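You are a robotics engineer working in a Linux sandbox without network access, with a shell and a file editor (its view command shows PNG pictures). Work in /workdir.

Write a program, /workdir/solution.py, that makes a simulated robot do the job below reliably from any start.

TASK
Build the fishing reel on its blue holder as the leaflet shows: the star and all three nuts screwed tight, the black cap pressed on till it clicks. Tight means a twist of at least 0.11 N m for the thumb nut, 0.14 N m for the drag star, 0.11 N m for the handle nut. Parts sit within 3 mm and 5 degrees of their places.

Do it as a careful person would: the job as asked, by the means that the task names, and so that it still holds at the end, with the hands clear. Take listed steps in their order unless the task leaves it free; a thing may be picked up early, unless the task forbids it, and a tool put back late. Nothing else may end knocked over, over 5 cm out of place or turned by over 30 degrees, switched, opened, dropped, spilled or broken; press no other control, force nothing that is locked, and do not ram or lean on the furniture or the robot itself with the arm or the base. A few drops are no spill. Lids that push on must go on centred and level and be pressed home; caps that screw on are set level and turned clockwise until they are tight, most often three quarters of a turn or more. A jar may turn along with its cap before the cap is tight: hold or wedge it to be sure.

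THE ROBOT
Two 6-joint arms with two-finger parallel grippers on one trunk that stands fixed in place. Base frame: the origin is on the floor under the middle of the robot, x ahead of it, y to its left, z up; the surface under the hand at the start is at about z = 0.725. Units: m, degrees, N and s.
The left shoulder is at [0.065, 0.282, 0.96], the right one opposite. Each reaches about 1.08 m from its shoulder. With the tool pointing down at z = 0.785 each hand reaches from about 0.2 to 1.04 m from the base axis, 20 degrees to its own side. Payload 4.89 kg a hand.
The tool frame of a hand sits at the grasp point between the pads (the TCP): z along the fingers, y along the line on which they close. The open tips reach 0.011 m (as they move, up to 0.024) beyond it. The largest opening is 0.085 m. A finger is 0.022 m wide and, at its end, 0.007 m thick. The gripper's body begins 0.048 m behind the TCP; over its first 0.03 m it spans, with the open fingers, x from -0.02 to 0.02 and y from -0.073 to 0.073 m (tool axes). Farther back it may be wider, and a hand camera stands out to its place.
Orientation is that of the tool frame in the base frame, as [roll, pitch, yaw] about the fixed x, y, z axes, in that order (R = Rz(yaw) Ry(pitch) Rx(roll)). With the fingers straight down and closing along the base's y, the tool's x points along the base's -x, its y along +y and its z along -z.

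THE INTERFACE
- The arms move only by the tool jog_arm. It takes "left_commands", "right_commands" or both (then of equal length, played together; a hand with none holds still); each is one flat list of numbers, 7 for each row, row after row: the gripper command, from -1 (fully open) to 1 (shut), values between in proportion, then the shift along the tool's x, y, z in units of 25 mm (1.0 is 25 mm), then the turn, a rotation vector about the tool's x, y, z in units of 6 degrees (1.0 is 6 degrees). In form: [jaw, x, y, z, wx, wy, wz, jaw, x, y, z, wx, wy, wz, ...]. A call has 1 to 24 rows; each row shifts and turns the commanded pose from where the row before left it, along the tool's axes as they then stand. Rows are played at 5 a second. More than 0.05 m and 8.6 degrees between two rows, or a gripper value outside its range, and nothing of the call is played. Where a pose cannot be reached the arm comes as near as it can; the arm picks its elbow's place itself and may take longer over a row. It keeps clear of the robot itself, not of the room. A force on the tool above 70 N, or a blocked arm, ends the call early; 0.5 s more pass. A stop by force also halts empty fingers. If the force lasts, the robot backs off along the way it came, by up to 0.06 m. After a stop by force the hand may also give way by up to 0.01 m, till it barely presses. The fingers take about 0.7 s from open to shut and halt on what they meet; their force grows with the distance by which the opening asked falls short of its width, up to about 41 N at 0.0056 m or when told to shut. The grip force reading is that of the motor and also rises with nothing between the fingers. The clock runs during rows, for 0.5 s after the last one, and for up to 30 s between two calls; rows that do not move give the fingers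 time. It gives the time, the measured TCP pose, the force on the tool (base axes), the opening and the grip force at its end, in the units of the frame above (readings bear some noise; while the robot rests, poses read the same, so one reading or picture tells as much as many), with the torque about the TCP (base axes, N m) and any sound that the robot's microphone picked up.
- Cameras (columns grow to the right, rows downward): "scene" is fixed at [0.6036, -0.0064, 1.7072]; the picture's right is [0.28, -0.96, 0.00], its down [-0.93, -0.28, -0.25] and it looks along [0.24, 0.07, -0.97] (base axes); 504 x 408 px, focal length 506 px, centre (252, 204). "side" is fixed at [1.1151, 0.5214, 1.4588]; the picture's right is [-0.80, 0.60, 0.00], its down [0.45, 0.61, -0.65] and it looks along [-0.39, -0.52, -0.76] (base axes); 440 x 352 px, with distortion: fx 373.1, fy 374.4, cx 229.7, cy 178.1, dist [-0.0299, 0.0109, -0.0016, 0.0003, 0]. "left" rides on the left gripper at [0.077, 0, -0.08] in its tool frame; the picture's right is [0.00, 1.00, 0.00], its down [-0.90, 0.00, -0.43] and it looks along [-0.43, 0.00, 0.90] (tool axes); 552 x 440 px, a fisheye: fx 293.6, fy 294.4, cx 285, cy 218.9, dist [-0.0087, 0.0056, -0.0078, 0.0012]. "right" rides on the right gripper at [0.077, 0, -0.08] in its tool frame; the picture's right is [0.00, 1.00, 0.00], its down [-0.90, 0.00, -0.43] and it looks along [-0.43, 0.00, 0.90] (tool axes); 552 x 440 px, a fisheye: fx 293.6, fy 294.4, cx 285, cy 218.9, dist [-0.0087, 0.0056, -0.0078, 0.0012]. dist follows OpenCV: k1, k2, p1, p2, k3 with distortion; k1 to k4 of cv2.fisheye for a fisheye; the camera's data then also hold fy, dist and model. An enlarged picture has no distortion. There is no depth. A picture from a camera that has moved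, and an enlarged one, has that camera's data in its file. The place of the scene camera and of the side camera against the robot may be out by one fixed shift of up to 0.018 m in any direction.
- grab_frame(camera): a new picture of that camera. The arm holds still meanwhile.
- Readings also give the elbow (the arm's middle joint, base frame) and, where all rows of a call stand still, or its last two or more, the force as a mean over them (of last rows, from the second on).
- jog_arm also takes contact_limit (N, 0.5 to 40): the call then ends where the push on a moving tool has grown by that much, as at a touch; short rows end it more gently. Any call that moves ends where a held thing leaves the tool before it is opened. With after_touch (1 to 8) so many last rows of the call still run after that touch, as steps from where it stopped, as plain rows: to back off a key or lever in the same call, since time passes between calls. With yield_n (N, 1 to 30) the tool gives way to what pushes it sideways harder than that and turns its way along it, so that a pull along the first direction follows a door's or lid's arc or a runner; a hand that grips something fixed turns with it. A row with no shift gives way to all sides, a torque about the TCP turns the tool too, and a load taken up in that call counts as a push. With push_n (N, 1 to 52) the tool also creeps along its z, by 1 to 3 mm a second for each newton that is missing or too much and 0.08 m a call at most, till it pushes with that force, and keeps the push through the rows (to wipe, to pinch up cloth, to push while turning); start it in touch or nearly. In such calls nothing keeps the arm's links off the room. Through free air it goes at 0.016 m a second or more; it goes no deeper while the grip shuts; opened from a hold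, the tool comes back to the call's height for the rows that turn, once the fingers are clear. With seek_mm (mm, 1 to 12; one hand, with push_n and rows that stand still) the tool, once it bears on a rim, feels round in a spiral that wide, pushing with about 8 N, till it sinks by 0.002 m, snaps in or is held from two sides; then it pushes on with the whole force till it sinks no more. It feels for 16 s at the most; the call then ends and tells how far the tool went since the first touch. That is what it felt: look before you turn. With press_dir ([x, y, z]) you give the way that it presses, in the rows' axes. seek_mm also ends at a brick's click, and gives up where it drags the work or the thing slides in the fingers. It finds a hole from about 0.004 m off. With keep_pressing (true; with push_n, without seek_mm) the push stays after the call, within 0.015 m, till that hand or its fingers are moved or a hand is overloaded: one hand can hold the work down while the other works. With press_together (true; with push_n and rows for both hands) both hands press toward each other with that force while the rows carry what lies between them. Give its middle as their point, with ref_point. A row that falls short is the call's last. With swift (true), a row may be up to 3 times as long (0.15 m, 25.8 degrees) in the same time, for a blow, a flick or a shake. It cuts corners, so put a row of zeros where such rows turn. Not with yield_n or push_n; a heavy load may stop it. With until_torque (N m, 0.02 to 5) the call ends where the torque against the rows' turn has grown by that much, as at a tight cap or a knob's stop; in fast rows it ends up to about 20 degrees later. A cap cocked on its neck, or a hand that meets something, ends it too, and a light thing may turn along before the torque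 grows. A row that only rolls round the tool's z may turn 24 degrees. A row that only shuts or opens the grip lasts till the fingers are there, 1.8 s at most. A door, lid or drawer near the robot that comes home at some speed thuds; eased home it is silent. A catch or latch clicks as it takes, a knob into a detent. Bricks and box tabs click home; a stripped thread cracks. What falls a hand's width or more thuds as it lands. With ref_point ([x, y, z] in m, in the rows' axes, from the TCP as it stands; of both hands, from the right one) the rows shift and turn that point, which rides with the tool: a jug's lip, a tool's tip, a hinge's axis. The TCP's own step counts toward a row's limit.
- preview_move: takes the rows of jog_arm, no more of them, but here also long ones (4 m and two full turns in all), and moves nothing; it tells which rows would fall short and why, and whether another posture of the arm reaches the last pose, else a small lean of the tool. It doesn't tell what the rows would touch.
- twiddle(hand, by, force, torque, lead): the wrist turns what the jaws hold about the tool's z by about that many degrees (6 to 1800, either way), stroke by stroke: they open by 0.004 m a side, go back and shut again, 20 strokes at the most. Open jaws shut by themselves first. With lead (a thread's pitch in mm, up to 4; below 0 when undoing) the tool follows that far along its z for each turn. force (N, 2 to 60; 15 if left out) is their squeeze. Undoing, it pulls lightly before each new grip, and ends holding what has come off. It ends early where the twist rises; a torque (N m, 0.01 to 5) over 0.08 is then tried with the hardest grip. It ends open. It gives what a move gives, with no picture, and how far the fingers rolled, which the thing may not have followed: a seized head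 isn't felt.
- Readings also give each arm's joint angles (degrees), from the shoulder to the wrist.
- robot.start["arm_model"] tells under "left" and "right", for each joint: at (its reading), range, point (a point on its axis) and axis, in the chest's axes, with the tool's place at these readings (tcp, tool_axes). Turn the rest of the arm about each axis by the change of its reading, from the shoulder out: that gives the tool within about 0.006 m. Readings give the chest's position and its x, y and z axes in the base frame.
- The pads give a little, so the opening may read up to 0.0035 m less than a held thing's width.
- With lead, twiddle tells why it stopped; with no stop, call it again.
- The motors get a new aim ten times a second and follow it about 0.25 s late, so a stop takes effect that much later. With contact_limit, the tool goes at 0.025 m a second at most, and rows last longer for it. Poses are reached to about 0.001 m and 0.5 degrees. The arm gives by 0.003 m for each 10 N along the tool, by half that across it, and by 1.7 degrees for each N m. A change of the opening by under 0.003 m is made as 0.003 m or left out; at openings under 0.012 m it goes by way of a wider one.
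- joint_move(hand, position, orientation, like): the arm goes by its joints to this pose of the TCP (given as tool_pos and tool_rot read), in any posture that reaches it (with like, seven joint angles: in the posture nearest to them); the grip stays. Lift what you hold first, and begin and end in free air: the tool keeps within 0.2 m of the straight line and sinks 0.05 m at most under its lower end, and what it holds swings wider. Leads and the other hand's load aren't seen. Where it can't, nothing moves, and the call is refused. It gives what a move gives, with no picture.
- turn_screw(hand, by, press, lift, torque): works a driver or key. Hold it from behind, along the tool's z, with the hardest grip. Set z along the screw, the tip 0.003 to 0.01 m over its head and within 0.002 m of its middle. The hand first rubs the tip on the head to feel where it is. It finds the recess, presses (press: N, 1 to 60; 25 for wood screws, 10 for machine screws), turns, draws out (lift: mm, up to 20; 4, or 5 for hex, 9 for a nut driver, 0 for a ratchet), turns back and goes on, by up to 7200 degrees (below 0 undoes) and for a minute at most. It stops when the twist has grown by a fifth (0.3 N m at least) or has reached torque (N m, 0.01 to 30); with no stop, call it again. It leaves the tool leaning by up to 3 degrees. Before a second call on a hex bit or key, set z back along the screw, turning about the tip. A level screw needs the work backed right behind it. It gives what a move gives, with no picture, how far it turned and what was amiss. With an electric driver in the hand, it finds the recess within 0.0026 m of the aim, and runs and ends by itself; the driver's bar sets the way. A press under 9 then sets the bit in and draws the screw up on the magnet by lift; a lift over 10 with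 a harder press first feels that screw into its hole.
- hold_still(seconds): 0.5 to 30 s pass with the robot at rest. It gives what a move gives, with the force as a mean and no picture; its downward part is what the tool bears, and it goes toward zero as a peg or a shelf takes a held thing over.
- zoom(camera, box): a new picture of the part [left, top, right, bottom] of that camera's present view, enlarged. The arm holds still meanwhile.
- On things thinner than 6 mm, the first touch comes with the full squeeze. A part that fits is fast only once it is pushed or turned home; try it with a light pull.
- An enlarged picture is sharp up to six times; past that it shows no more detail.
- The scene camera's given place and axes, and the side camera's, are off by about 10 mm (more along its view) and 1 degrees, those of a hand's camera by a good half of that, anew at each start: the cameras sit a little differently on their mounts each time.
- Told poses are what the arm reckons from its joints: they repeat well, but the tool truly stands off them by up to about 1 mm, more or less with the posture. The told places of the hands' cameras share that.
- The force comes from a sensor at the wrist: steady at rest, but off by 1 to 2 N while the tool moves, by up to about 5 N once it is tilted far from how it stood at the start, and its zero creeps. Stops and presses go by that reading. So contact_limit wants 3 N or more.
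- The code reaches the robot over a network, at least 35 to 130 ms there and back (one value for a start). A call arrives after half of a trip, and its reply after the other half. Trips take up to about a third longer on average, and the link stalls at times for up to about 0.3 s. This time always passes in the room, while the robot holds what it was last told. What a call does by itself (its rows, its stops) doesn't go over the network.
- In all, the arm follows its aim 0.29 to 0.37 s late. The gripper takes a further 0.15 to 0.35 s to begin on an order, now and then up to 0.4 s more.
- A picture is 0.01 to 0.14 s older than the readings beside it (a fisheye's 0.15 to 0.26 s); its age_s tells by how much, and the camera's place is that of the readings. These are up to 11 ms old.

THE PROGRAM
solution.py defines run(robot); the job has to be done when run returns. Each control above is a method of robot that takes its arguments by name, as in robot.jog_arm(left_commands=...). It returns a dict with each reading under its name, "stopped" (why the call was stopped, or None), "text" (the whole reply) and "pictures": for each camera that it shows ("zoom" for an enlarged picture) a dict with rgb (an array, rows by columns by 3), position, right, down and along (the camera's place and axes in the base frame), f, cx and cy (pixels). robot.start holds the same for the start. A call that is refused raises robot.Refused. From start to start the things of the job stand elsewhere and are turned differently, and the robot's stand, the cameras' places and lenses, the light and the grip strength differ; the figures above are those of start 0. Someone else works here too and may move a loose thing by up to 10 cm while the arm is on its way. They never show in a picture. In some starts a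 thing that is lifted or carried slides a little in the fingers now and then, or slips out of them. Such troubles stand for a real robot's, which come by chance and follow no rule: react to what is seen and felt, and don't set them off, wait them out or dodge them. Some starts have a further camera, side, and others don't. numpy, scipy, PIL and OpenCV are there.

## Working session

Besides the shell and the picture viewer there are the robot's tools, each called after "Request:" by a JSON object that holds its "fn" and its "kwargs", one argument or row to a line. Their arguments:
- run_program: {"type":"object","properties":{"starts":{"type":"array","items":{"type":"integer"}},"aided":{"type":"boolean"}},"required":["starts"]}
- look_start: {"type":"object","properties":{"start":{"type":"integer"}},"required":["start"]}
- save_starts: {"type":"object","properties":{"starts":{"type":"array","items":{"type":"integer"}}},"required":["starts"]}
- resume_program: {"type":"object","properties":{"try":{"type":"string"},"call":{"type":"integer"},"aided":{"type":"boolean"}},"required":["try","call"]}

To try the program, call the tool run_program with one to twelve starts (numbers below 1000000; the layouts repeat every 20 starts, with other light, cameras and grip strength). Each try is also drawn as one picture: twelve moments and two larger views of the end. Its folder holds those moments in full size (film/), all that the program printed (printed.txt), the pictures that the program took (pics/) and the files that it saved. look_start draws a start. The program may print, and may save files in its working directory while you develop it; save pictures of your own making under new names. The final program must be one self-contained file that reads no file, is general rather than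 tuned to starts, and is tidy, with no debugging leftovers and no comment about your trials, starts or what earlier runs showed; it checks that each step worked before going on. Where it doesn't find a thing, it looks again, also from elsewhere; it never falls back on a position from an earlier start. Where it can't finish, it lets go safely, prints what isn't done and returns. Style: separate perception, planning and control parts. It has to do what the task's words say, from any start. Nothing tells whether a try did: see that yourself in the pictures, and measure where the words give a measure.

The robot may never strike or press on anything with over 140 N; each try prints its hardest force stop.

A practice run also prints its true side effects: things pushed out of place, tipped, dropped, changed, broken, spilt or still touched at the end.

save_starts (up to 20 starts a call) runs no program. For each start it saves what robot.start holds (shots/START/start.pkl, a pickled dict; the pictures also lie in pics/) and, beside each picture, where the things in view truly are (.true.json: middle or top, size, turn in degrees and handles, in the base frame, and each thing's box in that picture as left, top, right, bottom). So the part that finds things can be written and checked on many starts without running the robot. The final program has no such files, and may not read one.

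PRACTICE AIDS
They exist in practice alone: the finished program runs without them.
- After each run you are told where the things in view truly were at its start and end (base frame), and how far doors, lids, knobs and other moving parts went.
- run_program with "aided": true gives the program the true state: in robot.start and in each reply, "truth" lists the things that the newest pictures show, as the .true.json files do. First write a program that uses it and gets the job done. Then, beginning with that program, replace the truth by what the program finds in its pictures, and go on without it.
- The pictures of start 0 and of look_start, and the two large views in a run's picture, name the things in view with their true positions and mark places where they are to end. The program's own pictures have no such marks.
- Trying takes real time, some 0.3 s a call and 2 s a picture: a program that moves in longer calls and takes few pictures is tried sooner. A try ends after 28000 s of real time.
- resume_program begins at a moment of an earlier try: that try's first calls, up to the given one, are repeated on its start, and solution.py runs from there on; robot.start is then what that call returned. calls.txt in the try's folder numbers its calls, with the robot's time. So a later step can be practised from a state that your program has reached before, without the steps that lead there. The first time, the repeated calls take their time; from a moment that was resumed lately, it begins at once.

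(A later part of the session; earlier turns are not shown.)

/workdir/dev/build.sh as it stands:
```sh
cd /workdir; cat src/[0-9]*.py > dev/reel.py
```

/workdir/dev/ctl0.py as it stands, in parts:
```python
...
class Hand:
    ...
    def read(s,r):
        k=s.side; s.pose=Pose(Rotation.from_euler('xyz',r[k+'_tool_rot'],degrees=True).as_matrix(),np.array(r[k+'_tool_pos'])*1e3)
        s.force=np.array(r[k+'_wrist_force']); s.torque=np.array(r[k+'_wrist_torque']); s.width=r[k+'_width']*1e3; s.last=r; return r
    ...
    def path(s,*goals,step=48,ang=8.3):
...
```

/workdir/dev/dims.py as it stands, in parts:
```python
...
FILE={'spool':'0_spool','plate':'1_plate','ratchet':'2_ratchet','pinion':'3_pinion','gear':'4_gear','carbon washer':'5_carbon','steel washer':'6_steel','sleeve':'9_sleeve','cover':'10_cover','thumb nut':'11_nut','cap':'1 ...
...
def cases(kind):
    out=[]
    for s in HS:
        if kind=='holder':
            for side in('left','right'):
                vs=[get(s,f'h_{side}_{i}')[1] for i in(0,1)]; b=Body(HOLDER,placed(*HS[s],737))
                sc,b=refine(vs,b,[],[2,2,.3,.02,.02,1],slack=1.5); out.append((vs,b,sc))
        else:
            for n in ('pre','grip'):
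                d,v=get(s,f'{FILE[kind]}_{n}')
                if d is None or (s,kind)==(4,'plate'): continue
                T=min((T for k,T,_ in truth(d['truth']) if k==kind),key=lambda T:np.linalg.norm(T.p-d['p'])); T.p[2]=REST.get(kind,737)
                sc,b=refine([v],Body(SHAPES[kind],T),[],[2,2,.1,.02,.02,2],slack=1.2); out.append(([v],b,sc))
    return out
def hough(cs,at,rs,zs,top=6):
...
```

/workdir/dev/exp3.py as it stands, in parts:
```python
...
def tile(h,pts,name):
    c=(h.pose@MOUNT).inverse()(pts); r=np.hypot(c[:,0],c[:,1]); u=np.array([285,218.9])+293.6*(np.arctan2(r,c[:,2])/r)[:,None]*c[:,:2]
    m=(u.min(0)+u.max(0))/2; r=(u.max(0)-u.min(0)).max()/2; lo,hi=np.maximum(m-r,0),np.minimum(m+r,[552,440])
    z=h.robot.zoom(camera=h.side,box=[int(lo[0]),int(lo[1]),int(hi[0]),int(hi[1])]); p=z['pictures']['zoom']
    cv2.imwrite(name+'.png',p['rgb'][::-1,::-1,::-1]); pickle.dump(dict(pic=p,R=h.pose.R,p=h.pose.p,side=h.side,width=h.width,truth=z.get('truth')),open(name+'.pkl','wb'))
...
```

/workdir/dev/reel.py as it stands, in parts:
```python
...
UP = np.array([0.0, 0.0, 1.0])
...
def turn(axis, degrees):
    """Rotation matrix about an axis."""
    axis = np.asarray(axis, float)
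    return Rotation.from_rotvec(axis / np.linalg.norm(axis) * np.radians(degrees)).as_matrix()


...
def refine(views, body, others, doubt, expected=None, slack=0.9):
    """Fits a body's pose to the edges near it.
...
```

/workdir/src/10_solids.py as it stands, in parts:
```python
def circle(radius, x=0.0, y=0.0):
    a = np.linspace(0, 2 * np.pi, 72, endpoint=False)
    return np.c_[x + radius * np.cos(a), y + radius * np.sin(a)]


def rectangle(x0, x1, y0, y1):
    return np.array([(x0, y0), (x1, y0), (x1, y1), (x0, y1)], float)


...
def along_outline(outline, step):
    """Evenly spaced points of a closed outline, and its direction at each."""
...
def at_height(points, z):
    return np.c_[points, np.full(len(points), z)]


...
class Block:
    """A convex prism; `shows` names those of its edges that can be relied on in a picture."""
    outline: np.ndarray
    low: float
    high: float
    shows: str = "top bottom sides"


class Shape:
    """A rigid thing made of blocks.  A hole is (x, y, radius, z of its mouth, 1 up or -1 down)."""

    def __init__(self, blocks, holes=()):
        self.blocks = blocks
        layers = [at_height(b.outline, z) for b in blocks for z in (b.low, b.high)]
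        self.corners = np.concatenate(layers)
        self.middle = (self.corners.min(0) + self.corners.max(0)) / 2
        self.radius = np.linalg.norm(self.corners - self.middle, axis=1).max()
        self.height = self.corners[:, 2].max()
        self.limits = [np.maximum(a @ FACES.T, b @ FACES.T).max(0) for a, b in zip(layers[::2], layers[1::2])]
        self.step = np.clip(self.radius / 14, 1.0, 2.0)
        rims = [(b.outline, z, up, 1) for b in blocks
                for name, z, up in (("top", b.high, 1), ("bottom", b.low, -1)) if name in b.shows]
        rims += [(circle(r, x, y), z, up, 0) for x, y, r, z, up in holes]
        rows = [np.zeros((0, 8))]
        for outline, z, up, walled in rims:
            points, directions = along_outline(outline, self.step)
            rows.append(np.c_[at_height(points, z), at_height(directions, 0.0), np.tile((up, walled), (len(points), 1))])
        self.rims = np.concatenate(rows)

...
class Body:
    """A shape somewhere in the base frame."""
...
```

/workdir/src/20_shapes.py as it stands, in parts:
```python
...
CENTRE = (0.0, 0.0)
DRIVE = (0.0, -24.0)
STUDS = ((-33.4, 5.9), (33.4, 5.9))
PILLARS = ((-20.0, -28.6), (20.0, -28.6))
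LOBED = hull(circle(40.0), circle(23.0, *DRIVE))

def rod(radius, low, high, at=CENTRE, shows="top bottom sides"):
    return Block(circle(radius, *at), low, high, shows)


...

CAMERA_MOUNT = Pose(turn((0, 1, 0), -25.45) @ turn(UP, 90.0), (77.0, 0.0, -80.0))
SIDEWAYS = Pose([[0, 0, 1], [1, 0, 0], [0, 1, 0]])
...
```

View /workdir/tmp/m.png

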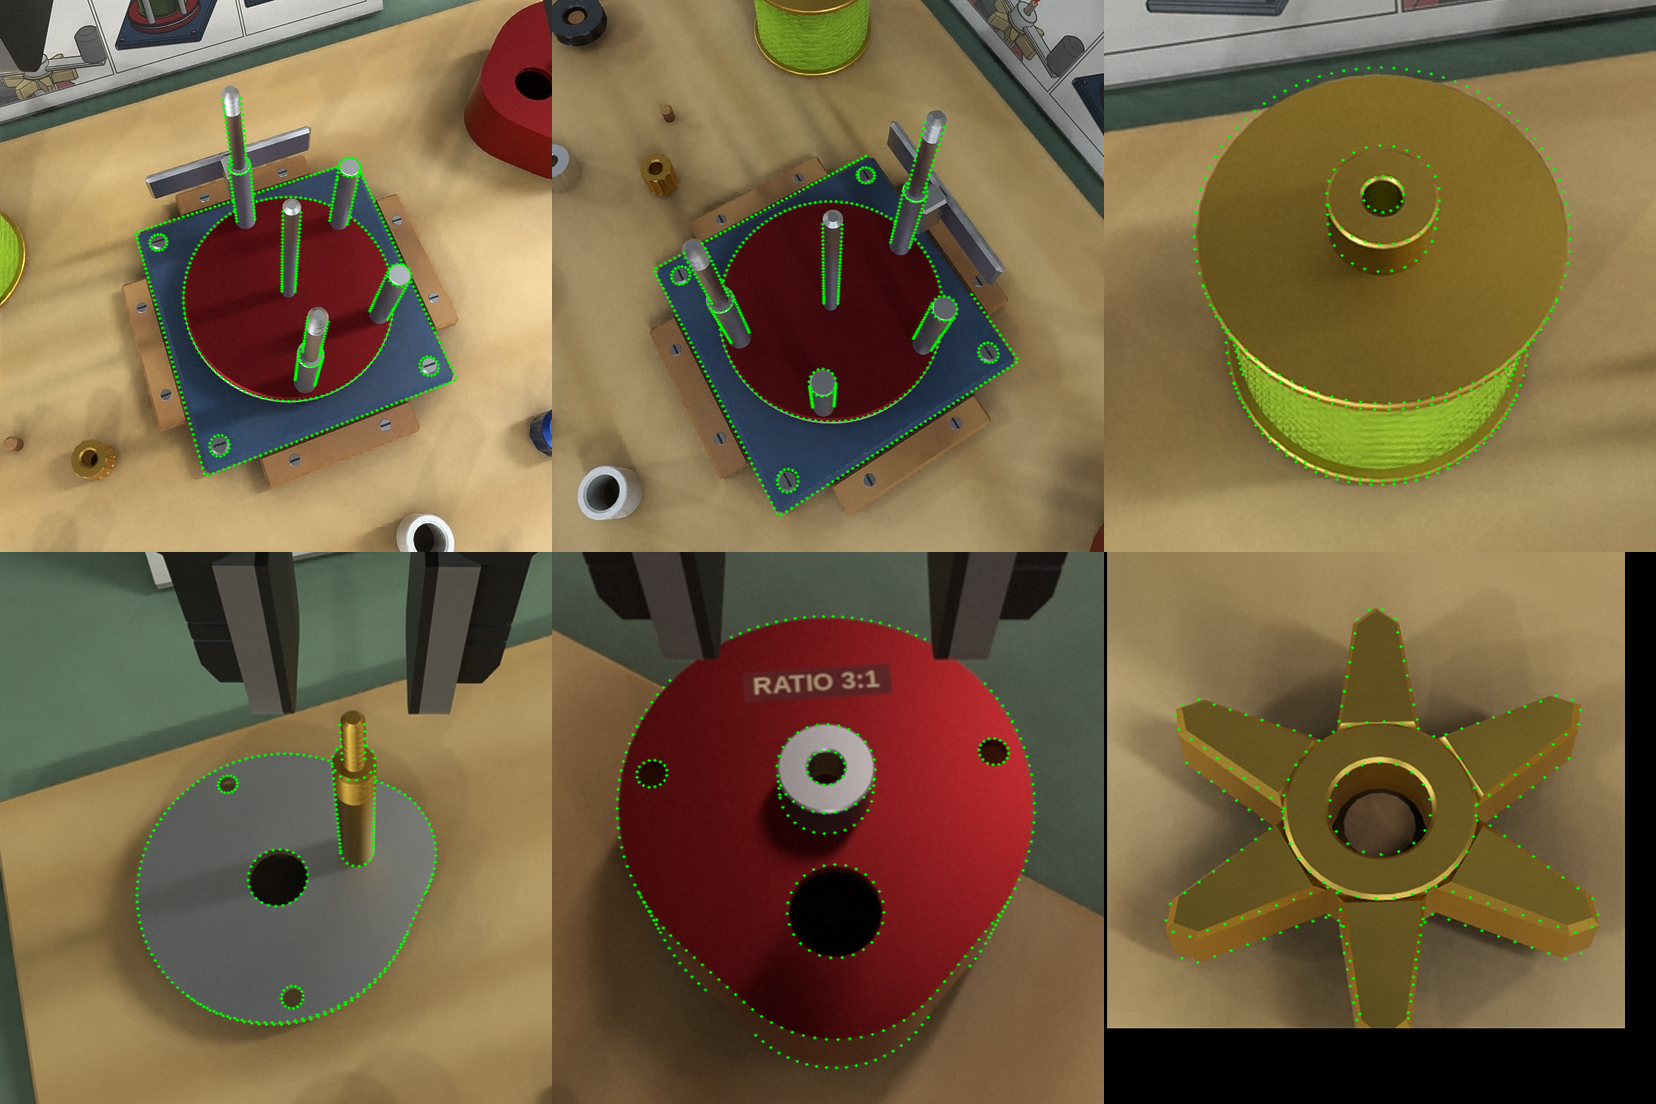

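```bash
cd /workdir; python - <<'E'
s=open('src/10_solids.py').read()
s=s.replace('''    shows: str = "top bottom sides"
''','''    shows: str = "top bottom sides"
    bevel: float = 0.0
''')
old=s[s.index('        rims = [(b.outline'):s.index('        self.rims =')]
new='''        rims = [(b.outline, z, up, 1, b.bevel) for b in blocks
                for name, z, up in (("top", b.high, 1), ("bottom", b.low, -1)) if name in b.shows]
        rims += [(circle(r, x, y)[::-1], z, up, 0, bevel) for x, y, r, z, up, bevel in holes]
        rows = [np.zeros((0, 8))]
        for outline, z, up, walled, bevel in rims:
            points, directions = along_outline(outline, self.step)
            inward = directions[:, ::-1] * (-1, 1)
            for inset, drop in {(bevel, 0.0), (0.0, bevel)}:
                rows.append(np.c_[at_height(points + inset * inward, z - up * drop), at_height(directions, 0.0),
                                  np.tile((up, walled), (len(points), 1))])
'''
s=s.replace(old,new).replace("A hole is (x, y, radius, z of its mouth, 1 up or -1 down).","A hole is (x, y, radius, z of its mouth, 1 up or -1 down, bevel).")
open('src/10_solids.py','w').write(s)
s=open('src/20_shapes.py').read()
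old=s[s.index('def rod('):s.index('CAMERA_MOUNT =')]
new='''def rod(radius, low, high, at=CENTRE, shows="top bottom sides", bevel=0.0):
    return Block(circle(radius, *at), low, high, shows, bevel)


def bore(radius, height, bevel, at=CENTRE):
    return [(*at, radius, height, 1, bevel), (*at, radius, 0.0, -1, bevel)]


def ring(radius, height, bevel, bore_radius, bore_bevel):
    return Shape([rod(radius, 0.0, height, bevel=bevel)], bore(bore_radius, height, bore_bevel))


def star_point(degrees):
    outline = np.array([(8.0, -4.4), (23.3, -2.1), (25.0, 0.0), (23.3, 2.1), (8.0, 4.4)])
    return Block(outline @ turn(UP, degrees)[:2, :2].T, 1.0, 9.0, "top bottom")


HOLDER = Shape(
    [Block(rectangle(-50, 50, -50, 50), 0.0, 9.3, "top"), rod(39.8, 10.0, 23.8, shows="top"),
     rod(40.4, 21.0, 21.8, shows="top"), rod(2.5, 24.0, 103.0, shows="top sides"), rod(1.3, 103.0, 105.0, shows=""),
     Block(rectangle(36, 48, -24, 36), 40.0, 62.0, "")]
    + [rod(3.5, 10.0, 10.5, (x, y), "top") for x in (-42, 42) for y in (-42, 42)]
    + [rod(3.5, 24.0, 72.0, at, "top sides") for at in PILLARS]
    + [block for at in STUDS for block in (rod(4.0, 24.0, 72.0, at, "top sides"), rod(2.5, 72.0, 113.0, at, "sides"),
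                                           rod(1.3, 113.0, 116.0, at, ""))])

SHAPES = {
    "spool": Shape([rod(28.0, 0.0, 3.0, bevel=0.5), rod(26.0, 3.0, 43.0, shows="sides"), rod(28.0, 43.0, 46.0, bevel=0.5),
                    rod(8.0, 46.0, 56.0, shows="top sides", bevel=0.5)], bore(2.8, 56.0, 0.5)),
    "plate": Shape([Block(LOBED, 0.0, 4.0), rod(4.75, 4.0, 61.0, DRIVE), rod(2.5, 61.0, 78.0, DRIVE, "sides")],
                   bore(8.4, 4.0, 0.0) + bore(2.9, 4.0, 0.0, STUDS[0]) + bore(2.9, 4.0, 0.0, STUDS[1])),
    "ratchet": ring(12.8, 7.0, 0.0, 5.4, 0.8),
    "pinion": ring(6.3, 15.0, 0.0, 2.9, 0.7),
    "gear": ring(16.7, 10.0, 0.0, 5.4, 0.8),
    "carbon washer": ring(15.0, 1.8, 0.4, 5.4, 0.4),
    "steel washer": ring(15.0, 1.8, 0.4, 5.4, 0.4),
    "sleeve": ring(8.0, 20.5, 0.4, 5.3, 0.6),
    "cover": Shape([Block(LOBED, 0.0, 30.0), rod(9.0, 30.0, 41.0, shows="top sides", bevel=0.4)],
                   [(0, 0, 3.3, 41.0, 1, 0.4), (*DRIVE, 8.8, 30.0, 1, 0.0)] + [(*at, 2.9, 30.0, 1, 0.0) for at in STUDS]),
    "thumb nut": ring(7.9, 13.0, 0.4, 2.9, 0.4),
    "cap": Shape([rod(12.0, 0.0, 14.0, bevel=0.6)], [(0, 0, 9.3, 0.0, -1, 0.0)]),
    "star": Shape([rod(10.0, 0.0, 10.0, shows="top bottom", bevel=0.4)] + [star_point(a) for a in range(30, 390, 60)],
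                  bore(5.3, 10.0, 0.5)),
    "crank": Shape([rod(9.0, 0.0, 8.0, bevel=0.4), Block(rectangle(-6, 6, -45, 45), 0.0, 4.0, "top bottom")]
                   + [block for y in (-42, 42)
                      for block in (rod(9.0, 5.0, 25.0, (0, y)), rod(6.0, 25.0, 28.0, (0, y), "top"))],
                   bore(2.9, 8.0, 0.4)),
    "handle nut": Shape([rod(8.0, 0.0, 15.5), rod(5.5, 15.5, 18.0, shows="top")], [(0, 0, 2.9, 0.0, -1, 0.0)]),
}

'''
open('src/20_shapes.py','w').write(s.replace(old,new))
E
sh dev/build.sh; rm runs/013*/mount_*.pk; sed -i 's/744.6\])/745.0])/' dev/vis.py; sed -i 's/\[2,2,.3,.02,.02,1\]/[2,2,.1,.02,.02,1]/' dev/dims.py
python - <<'E'
import sys; sys.path.insert(0,'/workdir/dev')
from dims import *
ims=[]
A=lambda a,b:np.arange(a,b,0.1)
cs=cases('holder'); print(np.array([[*b.pose.p,b.pose.yaw,s] for _,b,s in cs]))
print('disc',hough(cs,(0,0),A(37,43),A(14,27)))
print('screw',hough(cs,(42,42),A(2,5),A(8,14),2),hough(cs,(-42,-42),A(2,5),A(8,14),2))
print('pillar',hough(cs,PILLARS[0],A(1,5),A(68,76),2),hough(cs,PILLARS[1],A(1,5),A(68,76),2))
print('tip',hough(cs,CENTRE,A(1,3.5),A(100,107),3),hough(cs,STUDS[0],A(1,3.5),A(112,119),3))
def each(cs,doubt):
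    for i,bl in enumerate(cs[0][1].shape.blocks):
        if not bl.shows: continue
        D=[]
        for vs,b,_ in cs:
            sub=Body(Shape([bl]),b.pose); rest=Body(Shape([x for x in b.shape.blocks if x is not bl]),b.pose)
            s,f=refine(vs,sub,[rest],doubt,slack=0.6); D.append([*(b.pose.R.T@(f.pose.p-b.pose.p)),s])
        print('  block',bl.outline.mean(0).round(1),bl.high,np.median(D,0),np.std(D,0))
each(cs,[1,1,1,.01,.01,.01])
for k in FILE:
    cs=cases(k); print(k,np.array([s for _,_,s in cs]),np.array([[*(b.pose.p-0)] for _,b,_ in cs])[:,2].mean().round(1)); h=SHAPES[k].height; R=SHAPES[k].blocks[0].outline[:,0].max()
    print('   rim',hough(cs,CENTRE,A(R-2,R+2),A(-2,(h if k not in('plate',) else 5)+2),4)); print('   hole',hough(cs,CENTRE,A(2,min(R-2,11)),A((h if k!='plate' else 4)-2,(h if k!='plate' else 4)+2),3))
    if k=='plate': print('   shaft',hough(cs,DRIVE,A(1,6),A(45,82),8),hough(cs,STUDS[0],A(2,4),A(2,6),2),hough(cs,STUDS[1],A(2,4),A(2,6),2))
    if k=='cover': print('   holes',hough(cs,DRIVE,A(7,10),A(28,33),2),hough(cs,STUDS[0],A(2,4),A(28,33),2),hough(cs,STUDS[1],A(2,4),A(28,33),2))
E
```

```text
[[789.51  99.93 736.9   -0.5    0.69]
 [790.41  99.8  736.91  -0.38   0.72]
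 [790.72  -0.68 736.89  -0.28   0.71]
 [790.1   -0.01 736.9    0.49   0.72]
 [790.03  -0.02 736.92  -0.18   0.71]
 [789.57  -0.01 736.93  -0.27   0.73]
 [789.54   0.75 736.93   0.26   0.61]
 [790.39  -0.68 736.95   0.13   0.66]
 [789.57  -0.19 736.9   -0.01   0.73]
 [790.28   0.08 736.91   0.06   0.73]
 [790.22  49.73 736.89  -0.33   0.69]
 [789.59  50.04 736.93   0.18   0.7 ]]
disc (r40.3 z21.1 3.36) (r39.6 z22.9 3.31)
screw (r3.5 z8.9 3.40) (r2.6 z10.9 2.17) (r3.1 z9.9 3.48)
pillar (r3.5 z71.8 5.14) (r1.1 z71.5 0.35) (r3.5 z71.0 4.46) (r3.1 z72.1 3.38)
tip (r2.5 z102.6 5.27) (r1.5 z104.9 3.19) (r1.3 z116.4 2.73) (r2.7 z113.2 2.73) (r1.0 z112.0 0.84)
  block [0. 0.] 9.3 [ 0.16  0.02 -2.5   0.77] [0.07 0.36 1.31 0.07]
  block [-0. -0.] 23.8 [ 0.05 -0.22 -1.43  0.83] [0.35 0.19 0.57 0.04]
  block [-0. -0.] 21.8 [ 0.14  0.01 -1.29  0.89] [0.08 0.12 0.24 0.03]
  block [-0. -0.] 103.0 [-0.11 -0.03 -0.13  0.92] [0.13 0.13 0.29 0.04]
  block [-42. -42.] 10.5 [ 0.49  0.3  -0.19  0.73] [0.34 0.11 0.2  0.08]
  block [-42.  42.] 10.5 [ 0.13 -0.38 -0.17  0.73] [0.17 0.07 0.24 0.08]
  block [ 42. -42.] 10.5 [-0.43  0.08 -0.44  0.64] [0.13 0.27 0.15 0.09]
  block [42. 42.] 10.5 [-0.42 -0.32 -0.39  0.84] [0.08 0.16 0.31 0.06]
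  block [-20.  -28.6] 72.0 [ 0.09  0.06 -0.15  0.85] [0.08 0.11 0.28 0.08]
  block [ 20.  -28.6] 72.0 [-0.29  0.05 -0.4   0.84] [0.16 0.14 0.33 0.06]
  block [-33.4   5.9] 72.0 [ 0.06 -0.06 -0.07  0.91] [0.04 0.09 0.18 0.04]
  block [-33.4   5.9] 113.0 [ 0.18  0.01 -0.    0.81] [0.1  0.1  0.   0.05]
  block [33.4  5.9] 72.0 [-0.35 -0.03 -0.35  0.76] [0.17 0.16 0.29 0.05]
  block [33.4  5.9] 113.0 [-0.27  0.09 -0.    0.75] [0.23 0.15 0.   0.07]
spool [0.64 0.53 0.63 0.55 0.67 0.54 0.5  0.44 0.72 0.61 0.66 0.56] 736.9
   rim (r27.3 z45.4 3.34) (r27.7 z44.8 3.26) (r27.3 z2.3 1.78) (r27.2 z1.9 1.76)
   hole (r2.9 z54.6 4.44) (r3.3 z55.3 3.23) (r7.9 z54.6 2.59)
plate [0.62 0.6  0.69 0.64 0.54 0.47 0.68 0.7  0.64 0.67] 746.9
   rim (r39.7 z3.4 1.98) (r41.7 z3.6 0.77) (r41.9 z4.9 0.76) (r41.9 z5.8 0.76)
   hole (r8.3 z3.5 4.51) (r7.9 z2.0 3.68) (r2.8 z5.6 0.43)
   shaft (r2.5 z76.7 2.53) (r1.5 z58.0 2.43) (r1.3 z78.2 2.40) (r2.4 z59.3 2.25) (r4.6 z46.4 2.23) (r4.1 z59.6 1.99) (r2.6 z72.4 1.96) (r3.8 z45.0 1.89) (r2.6 z2.0 3.27) (r2.9 z3.3 3.67)
ratchet [0.66 0.49 0.61 0.45 0.7  0.57 0.66 0.51] 742.0
   rim (r12.4 z6.9 2.94) (r12.7 z0.3 1.49) (r14.7 z4.0 1.14) (r14.4 z4.5 1.12)
   hole (r3.7 z5.0 2.34) (r5.3 z6.1 2.26) (r6.1 z6.9 1.99)
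pinion [0.75 0.68 0.53 0.36 0.78 0.68 0.76 0.02] 737.0
   rim (r6.1 z15.0 2.18) (r6.4 z14.6 1.71) (r6.0 z-0.1 1.05) (r4.3 z11.8 1.00)
   hole (r2.9 z14.1 2.76) (r3.5 z15.0 2.76) (r4.2 z16.7 0.91)
gear [0.7  0.59 0.5  0.46 0.76 0.71 0.7  0.62] 742.0
   rim (r16.4 z9.9 2.74) (r16.8 z9.3 2.00) (r16.6 z0.3 1.27) (r15.9 z-1.5 1.01)
   hole (r5.3 z8.9 3.36) (r6.1 z9.8 3.12) (r4.0 z11.9 1.26)
carbon washer [0.82 0.72 0.72 0.51 0.81 0.75 0.81 0.71] 745.0
   rim (r15.0 z1.2 3.39) (r15.4 z3.5 0.90) (r16.6 z3.6 0.65) (r16.5 z0.7 0.49)
   hole (r4.7 z3.7 2.91) (r5.7 z2.0 2.45) (r5.0 z2.4 2.14)
steel washer [0.76 0.76 0.61 0.65 0.82 0.88 0.75 0.77] 745.0
   rim (r14.4 z1.7 3.24) (r14.8 z1.2 2.97) (r14.2 z-0.9 1.73) (r15.8 z-1.0 0.89)
   hole (r5.7 z1.9 3.27) (r5.3 z1.2 2.71) (r4.7 z3.6 2.69)
sleeve [0.76 0.67 0.75 0.61 0.79 0.75 0.81 0.78] 737.0
   rim (r7.8 z20.0 3.25) (r7.5 z20.5 2.57) (r8.0 z1.3 2.38) (r6.0 z20.5 2.18)
   hole (r5.3 z19.7 3.52) (r5.9 z20.5 1.80) (r5.6 z20.9 1.60)
cover [0.54 0.47 0.46 0.47 0.58 0.47 0.53 0.44] 736.9
   rim (r39.8 z28.8 3.04) (r40.6 z7.2 0.91) (r40.2 z5.2 0.88) (r39.9 z2.0 0.88)
   hole (r3.5 z39.8 5.17) (r8.9 z39.5 4.94) (r8.6 z40.1 4.91)
   holes (r8.4 z29.4 2.73) (r8.2 z28.0 2.69) (r2.9 z29.1 3.04) (r3.9 z32.9 0.84) (r2.9 z29.1 3.60) (r3.9 z32.1 1.29)
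thumb nut [0.75 0.81] 737.0
   rim (r7.5 z13.0 2.60) (r7.6 z0.1 1.75) (r9.5 z2.7 1.13) (r6.9 z13.9 1.11)
   hole (r2.8 z12.5 4.25) (r3.2 z12.9 4.00) (r2.3 z13.6 2.05)
cap [0.66 0.49] 737.0
   rim (r11.8 z13.1 3.26) (r11.1 z13.9 2.09) (r11.7 z0.4 1.63) (r10.4 z-0.9 1.24)
   hole (r9.5 z15.5 1.11) (r9.9 z15.1 1.10) (r9.9 z14.0 1.10)
star [0.69 0.61] 741.0
   rim (r9.9 z9.4 3.55) (r9.5 z9.9 3.21) (r10.5 z11.4 1.66) (r8.2 z4.6 1.57)
   hole (r5.3 z9.2 3.75) (r5.7 z9.8 3.30) (r4.9 z10.6 1.88)
```

```bash
cd /workdir; ls; ls dev dev/src src 2>/dev/null
```

```text
dev
pics
runs
shots
solution.py
src
start0
tmp
# NOTES (dev)
Leaflet order: 1 frame (already on holder) 2 spool 3 drive plate (shaft toward -y, studs at +-x) 4 ratchet (drive shaft)+pinion (centre shaft)
5 main gear 6 carbon 7 steel 8 carbon 9 steel washer 10 sleeve 11 cover 12 two thumb nuts 13 black cap (click) 14 star (screw) 15 crank 16 blue nut.
Leaflet 'from above': crank drawn along y (same dir as centre->drive shaft).
Truth lists do not include the blue nut or the holder. Board top z=0.737, table 0.725. Board offset varies in 0.05 steps, never turned.
Fixed on pegs: plate, gear, ratchet, washers, star. Others are scattered (may be on table or tilted over the board edge), or on their own peg.
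dev:
__pycache__
build.sh
cal1.py
ctl0.py
dims.py
exp1.py
exp2.py
exp3.py
explib.py
mont.py
reel.py
tri0.py
vis.py

src:
00_head.py
10_solids.py
20_shapes.py
30_fit.py
```

```bash
cd /workdir/dev; cat build.sh; cat src/00_head.py src/10_solids.py src/20_shapes.py
```

```text
cd /workdir; cat src/[0-9]*.py > dev/reel.pycat: src/00_head.py: No such file or directory
cat: src/10_solids.py: No such file or directory
cat: src/20_shapes.py: No such file or directory
```

```bash
cd /workdir/dev; cat src/30_fit.py; cat ctl0.py
```

```text
# first-pass planning + control used for exploration
import numpy; numpy.set_printoptions(suppress=True)
import sys,time,pickle; sys.path.insert(0,'/workdir/dev')
exec(open('/workdir/src/00_head.py').read())
MOUNT=Pose(np.array([[0,1,0],[-0.9029,0,-0.4298],[-0.4298,0,0.9029]]).T,(77,0,-80))
def tip_reach(w): return 10.6+np.sqrt(57.1**2-(w/2-5)**2)-43.06
def box_points(x,y,z,step):
    ax=[np.linspace(a,b,max(2,int(np.ceil((b-a)/step))+1)) for a,b in (x,y,z)]
    g=np.stack(np.meshgrid(*ax,indexing='ij'),-1)
    return np.concatenate([g[[0,-1]].reshape(-1,3),g[:,[0,-1]].reshape(-1,3),g[:,:,-1].reshape(-1,3)])
def hand_points(w):
    t,h=tip_reach(w),w/2
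    f=[box_points((-11,11),(h,h+7.5),(t-37.5,t),2.5),box_points((-7.5,7.5),(h+7,h+14),(t-40,t-7),3),box_points((-14,14),(h,h+33),(t-55,t-38),3.5)]
    for k in np.linspace(0,1,5):
        y=(1-k)*(h+33)+k*(62+w*0.13); z=(1-k)*(t-46)+k*-68
        f.append(box_points((-20,20),(y-20,y),(z-8,z),4))
    f.append(box_points((-20,20),(max(h,7),h+14),(-55,t-42),4))
    f=np.concatenate(f)
    return np.concatenate([f,f*[1,-1,1],box_points((-20,20),(-22,22),(-70,-48),4),box_points((-20,20),(-44,44),(-105,-66),4),box_points((-54,-20),(-19,19),(-125,-78),4),box_points((-36,36),(-36,36),(-150,-100),4),box_points((60,97),(-17,17),(-112,-77),4)])
def reach(side,T):
    s=-1 if side=='left' else 1
    z=T.R[:,2]; W=T.p-242*z-np.array([60,-420*s,960]); d=np.hypot(W[0],W[1])
    a=np.arctan2(W[1],W[0])-np.arcsin(s*134/d); u=np.array([np.cos(a),np.sin(a),0]); v=np.array([-u[1],u[0],0])
    e=unit(np.cross(z,v)); C=W-100*e
    roll=np.degrees(np.arctan2(np.cross(-e,T.R[:,0])@z,-e@T.R[:,0]))
    return 817-np.hypot(C@u,C[2]),roll
class Hand:
    def __init__(s,robot,side):
        s.robot,s.side=robot,side; s.read(robot.start); s.aim=s.pose; s.jaw=-1.0; s.t0=time.time()
    def read(s,r):
        k=s.side; s.pose=Pose(Rotation.from_euler('xyz',r[k+'_tool_rot'],degrees=True).as_matrix(),np.array(r[k+'_tool_pos'])*1e3)
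        s.force=np.array(r[k+'_wrist_force']); s.torque=np.array(r[k+'_wrist_torque']); s.width=r[k+'_width']*1e3; s.last=r; return r
    def show(s,tag):
        r=s.last; extra=[l for l in r['text'].split('\n') if not l.startswith(('left','right','time','chest','stopped'))]
        print(f"{tag:14s} t={r['time']:.0f}/{time.time()-s.t0:.0f} p={s.pose.p.round(1)} d={(s.pose.p-s.aim.p).round(1)} a={angle_between(s.pose,s.aim):.1f} F={s.force} T={s.torque} w={s.width:.1f} g={r[s.side+'_finger_force']}",(r['stopped'] or '')[:110],extra or '',flush=True)
    def path(s,*goals,step=48,ang=8.3):
        out=[];a=s.aim
        for b in goals:
            q=Rotation.from_matrix(b.R@a.R.T).as_quat(); psi0=wrap(np.degrees(2*np.arctan2(q[2],q[3]))); best=None
            for psi in ([psi0] if abs(psi0)<20 else [psi0,psi0-360*np.sign(psi0)]):
                rv=Rotation.from_matrix(a.R.T@turn(UP,-psi)@b.R).as_rotvec()
                n=max(1,int(np.ceil(max(np.linalg.norm(b.p-a.p)/step,np.hypot(np.degrees(np.linalg.norm(rv)),psi)/ang))))
                P=[Pose(turn(UP,psi*k/n)@a.R@Rotation.from_rotvec(rv*k/n).as_matrix(),a.p+(b.p-a.p)*k/n) for k in range(1,n+1)]
                worst=max(abs(reach(s.side,p)[1]) for p in P)
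                if best is None or (best[0]>165 and worst<best[0]): best=(worst,P)
            out+=best[1]; a=b
        return out
    def play(s,poses,jaws=None,**opt):
        jaws=jaws or [s.jaw]*len(poses)
        for i in range(0,len(poses),24):
            rows=[];a=s.aim
            for b,j in zip(poses[i:i+24],jaws[i:i+24]):
                d=a.inverse()@b; rows+=[j,*(d.p/25),*(Rotation.from_matrix(d.R).as_rotvec(degrees=True)/6)]; a=b
            r=s.read(s.robot.jog_arm(**{s.side+'_commands':[float(v) for v in rows]},**opt)); s.jaw=j
            if r['stopped']:
                s.aim=s.pose; return r
            s.aim=a
            if (np.linalg.norm(s.pose.p-a.p)>12 and 'push_n' not in opt) or angle_between(s.pose,a)>4: print('MISMATCH',s.pose.p-a.p,angle_between(s.pose,a),r['text'][:300].replace('\n','|'),[l for l in r['text'].split('\n') if not l.startswith(('left','right'))]); s.aim=s.pose; return r
        return r
    def go(s,*goals,step=48,**opt): return s.play(s.path(*goals,step=step),**opt)
    def travel(s,T):
        e=Rotation.from_matrix(T.R).as_euler('xyz',degrees=True)
        s.read(s.robot.joint_move(hand=s.side,position=(T.p/1e3).tolist(),orientation=e.tolist())); s.aim=T
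    def grip(s,w):
        return s.play([s.aim],[float(np.clip(1-2*w/85,-1,1))])
    def shoot(s,target,size,name):
        cam=s.pose@MOUNT; c=cam.inverse()(target); r=np.hypot(c[0],c[1]); th=np.arctan2(r,c[2]); u=np.array([285,218.9])+293.6*th*c[:2]/r
        h=max(size/2/np.linalg.norm(c)*293.6,40)
        z=s.robot.zoom(camera=s.side,box=[int(np.clip(u[0]-h,0,500)),int(np.clip(u[1]-h,0,400)),int(np.clip(u[0]+h,40,552)),int(np.clip(u[1]+h,40,440))]); p=z['pictures']['zoom']
        cv2.imwrite(name+'.png',p['rgb'][::-1,::-1,::-1]); pickle.dump(dict(pic=p,R=s.pose.R,p=s.pose.p,side=s.side,width=s.width,truth=z.get('truth')),open(name+'.pkl','wb'))
        return z
SOL={'spool':[(0,0,28,47),(0,0,8,56)],'plate':[(0,0,40,4),(0,-24,23,4),(0,-24,4.75,61),(0,-24,2.5,79)],'ratchet':[(0,0,13,7)],'pinion':[(0,0,6.5,15)],'gear':[(0,0,17,10)],
 'carbon':[(0,0,15,2)],'steel':[(0,0,15,2)],'sleeve':[(0,0,8,20)],'cover':[(0,0,40,31),(0,-24,23,31),(0,0,9,41)],'nut':[(0,0,8,13)],'cap':[(0,0,12,14)],'star':[(0,0,25,10)],
 'crank':[(0,y,7,7) for y in range(-40,41,8)]+[(0,0,9,8),(0,42,9,28),(0,-42,9,28)],'blue':[(0,0,8,18)],
 'holder':[(x,y,22,10) for x in (-42,0,42) for y in (-42,0,42)]+[(0,0,40,24),(0,0,2.5,104)]+[(s*33.4,5.9,r,z) for s in (1,-1) for r,z in ((3.7,72),(2.5,116.5))]+[(s*20,-28.6,3.4,72) for s in (1,-1)]+[(45,y,4,62) for y in range(-24,36,5)]}
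class Map:
    def __init__(s,things,margin,floor=737.0):
        s.H=np.full((1200,1400),floor,np.float32)
        cs=[]
        for k,T in things:
            for x,y,r,z in SOL[k]: c=T((x,y,z)); cs.append((c[2],c[0],c[1],r))
        for z,x,y,r in sorted(cs): cv2.circle(s.H,(int(x*16),int((y+600)*16)),int((r+margin)*16),float(z),-1,shift=4)
    def gap(s,T,pts):
        q=T(pts); return float((q[:,2]-s.H[np.rint(q[:,1]+600).astype(int),np.rint(q[:,0]).astype(int)]).min())
def grasp(site,heading,lean):
    x,y,w,tipz=site; R=tool_axes(heading,lean); sg=1 if lean>=0 else -1
    corner=np.array([11*sg,0,tip_reach(w)]); fwd=np.array([np.cos(np.radians(heading)),np.sin(np.radians(heading)),0])
    return Pose(R,np.array([x,y,tipz])-sg*fwd*(11-4.5*abs(lean)/25)-R@corner)cat: src/30_fit.py: No such file or directory
```

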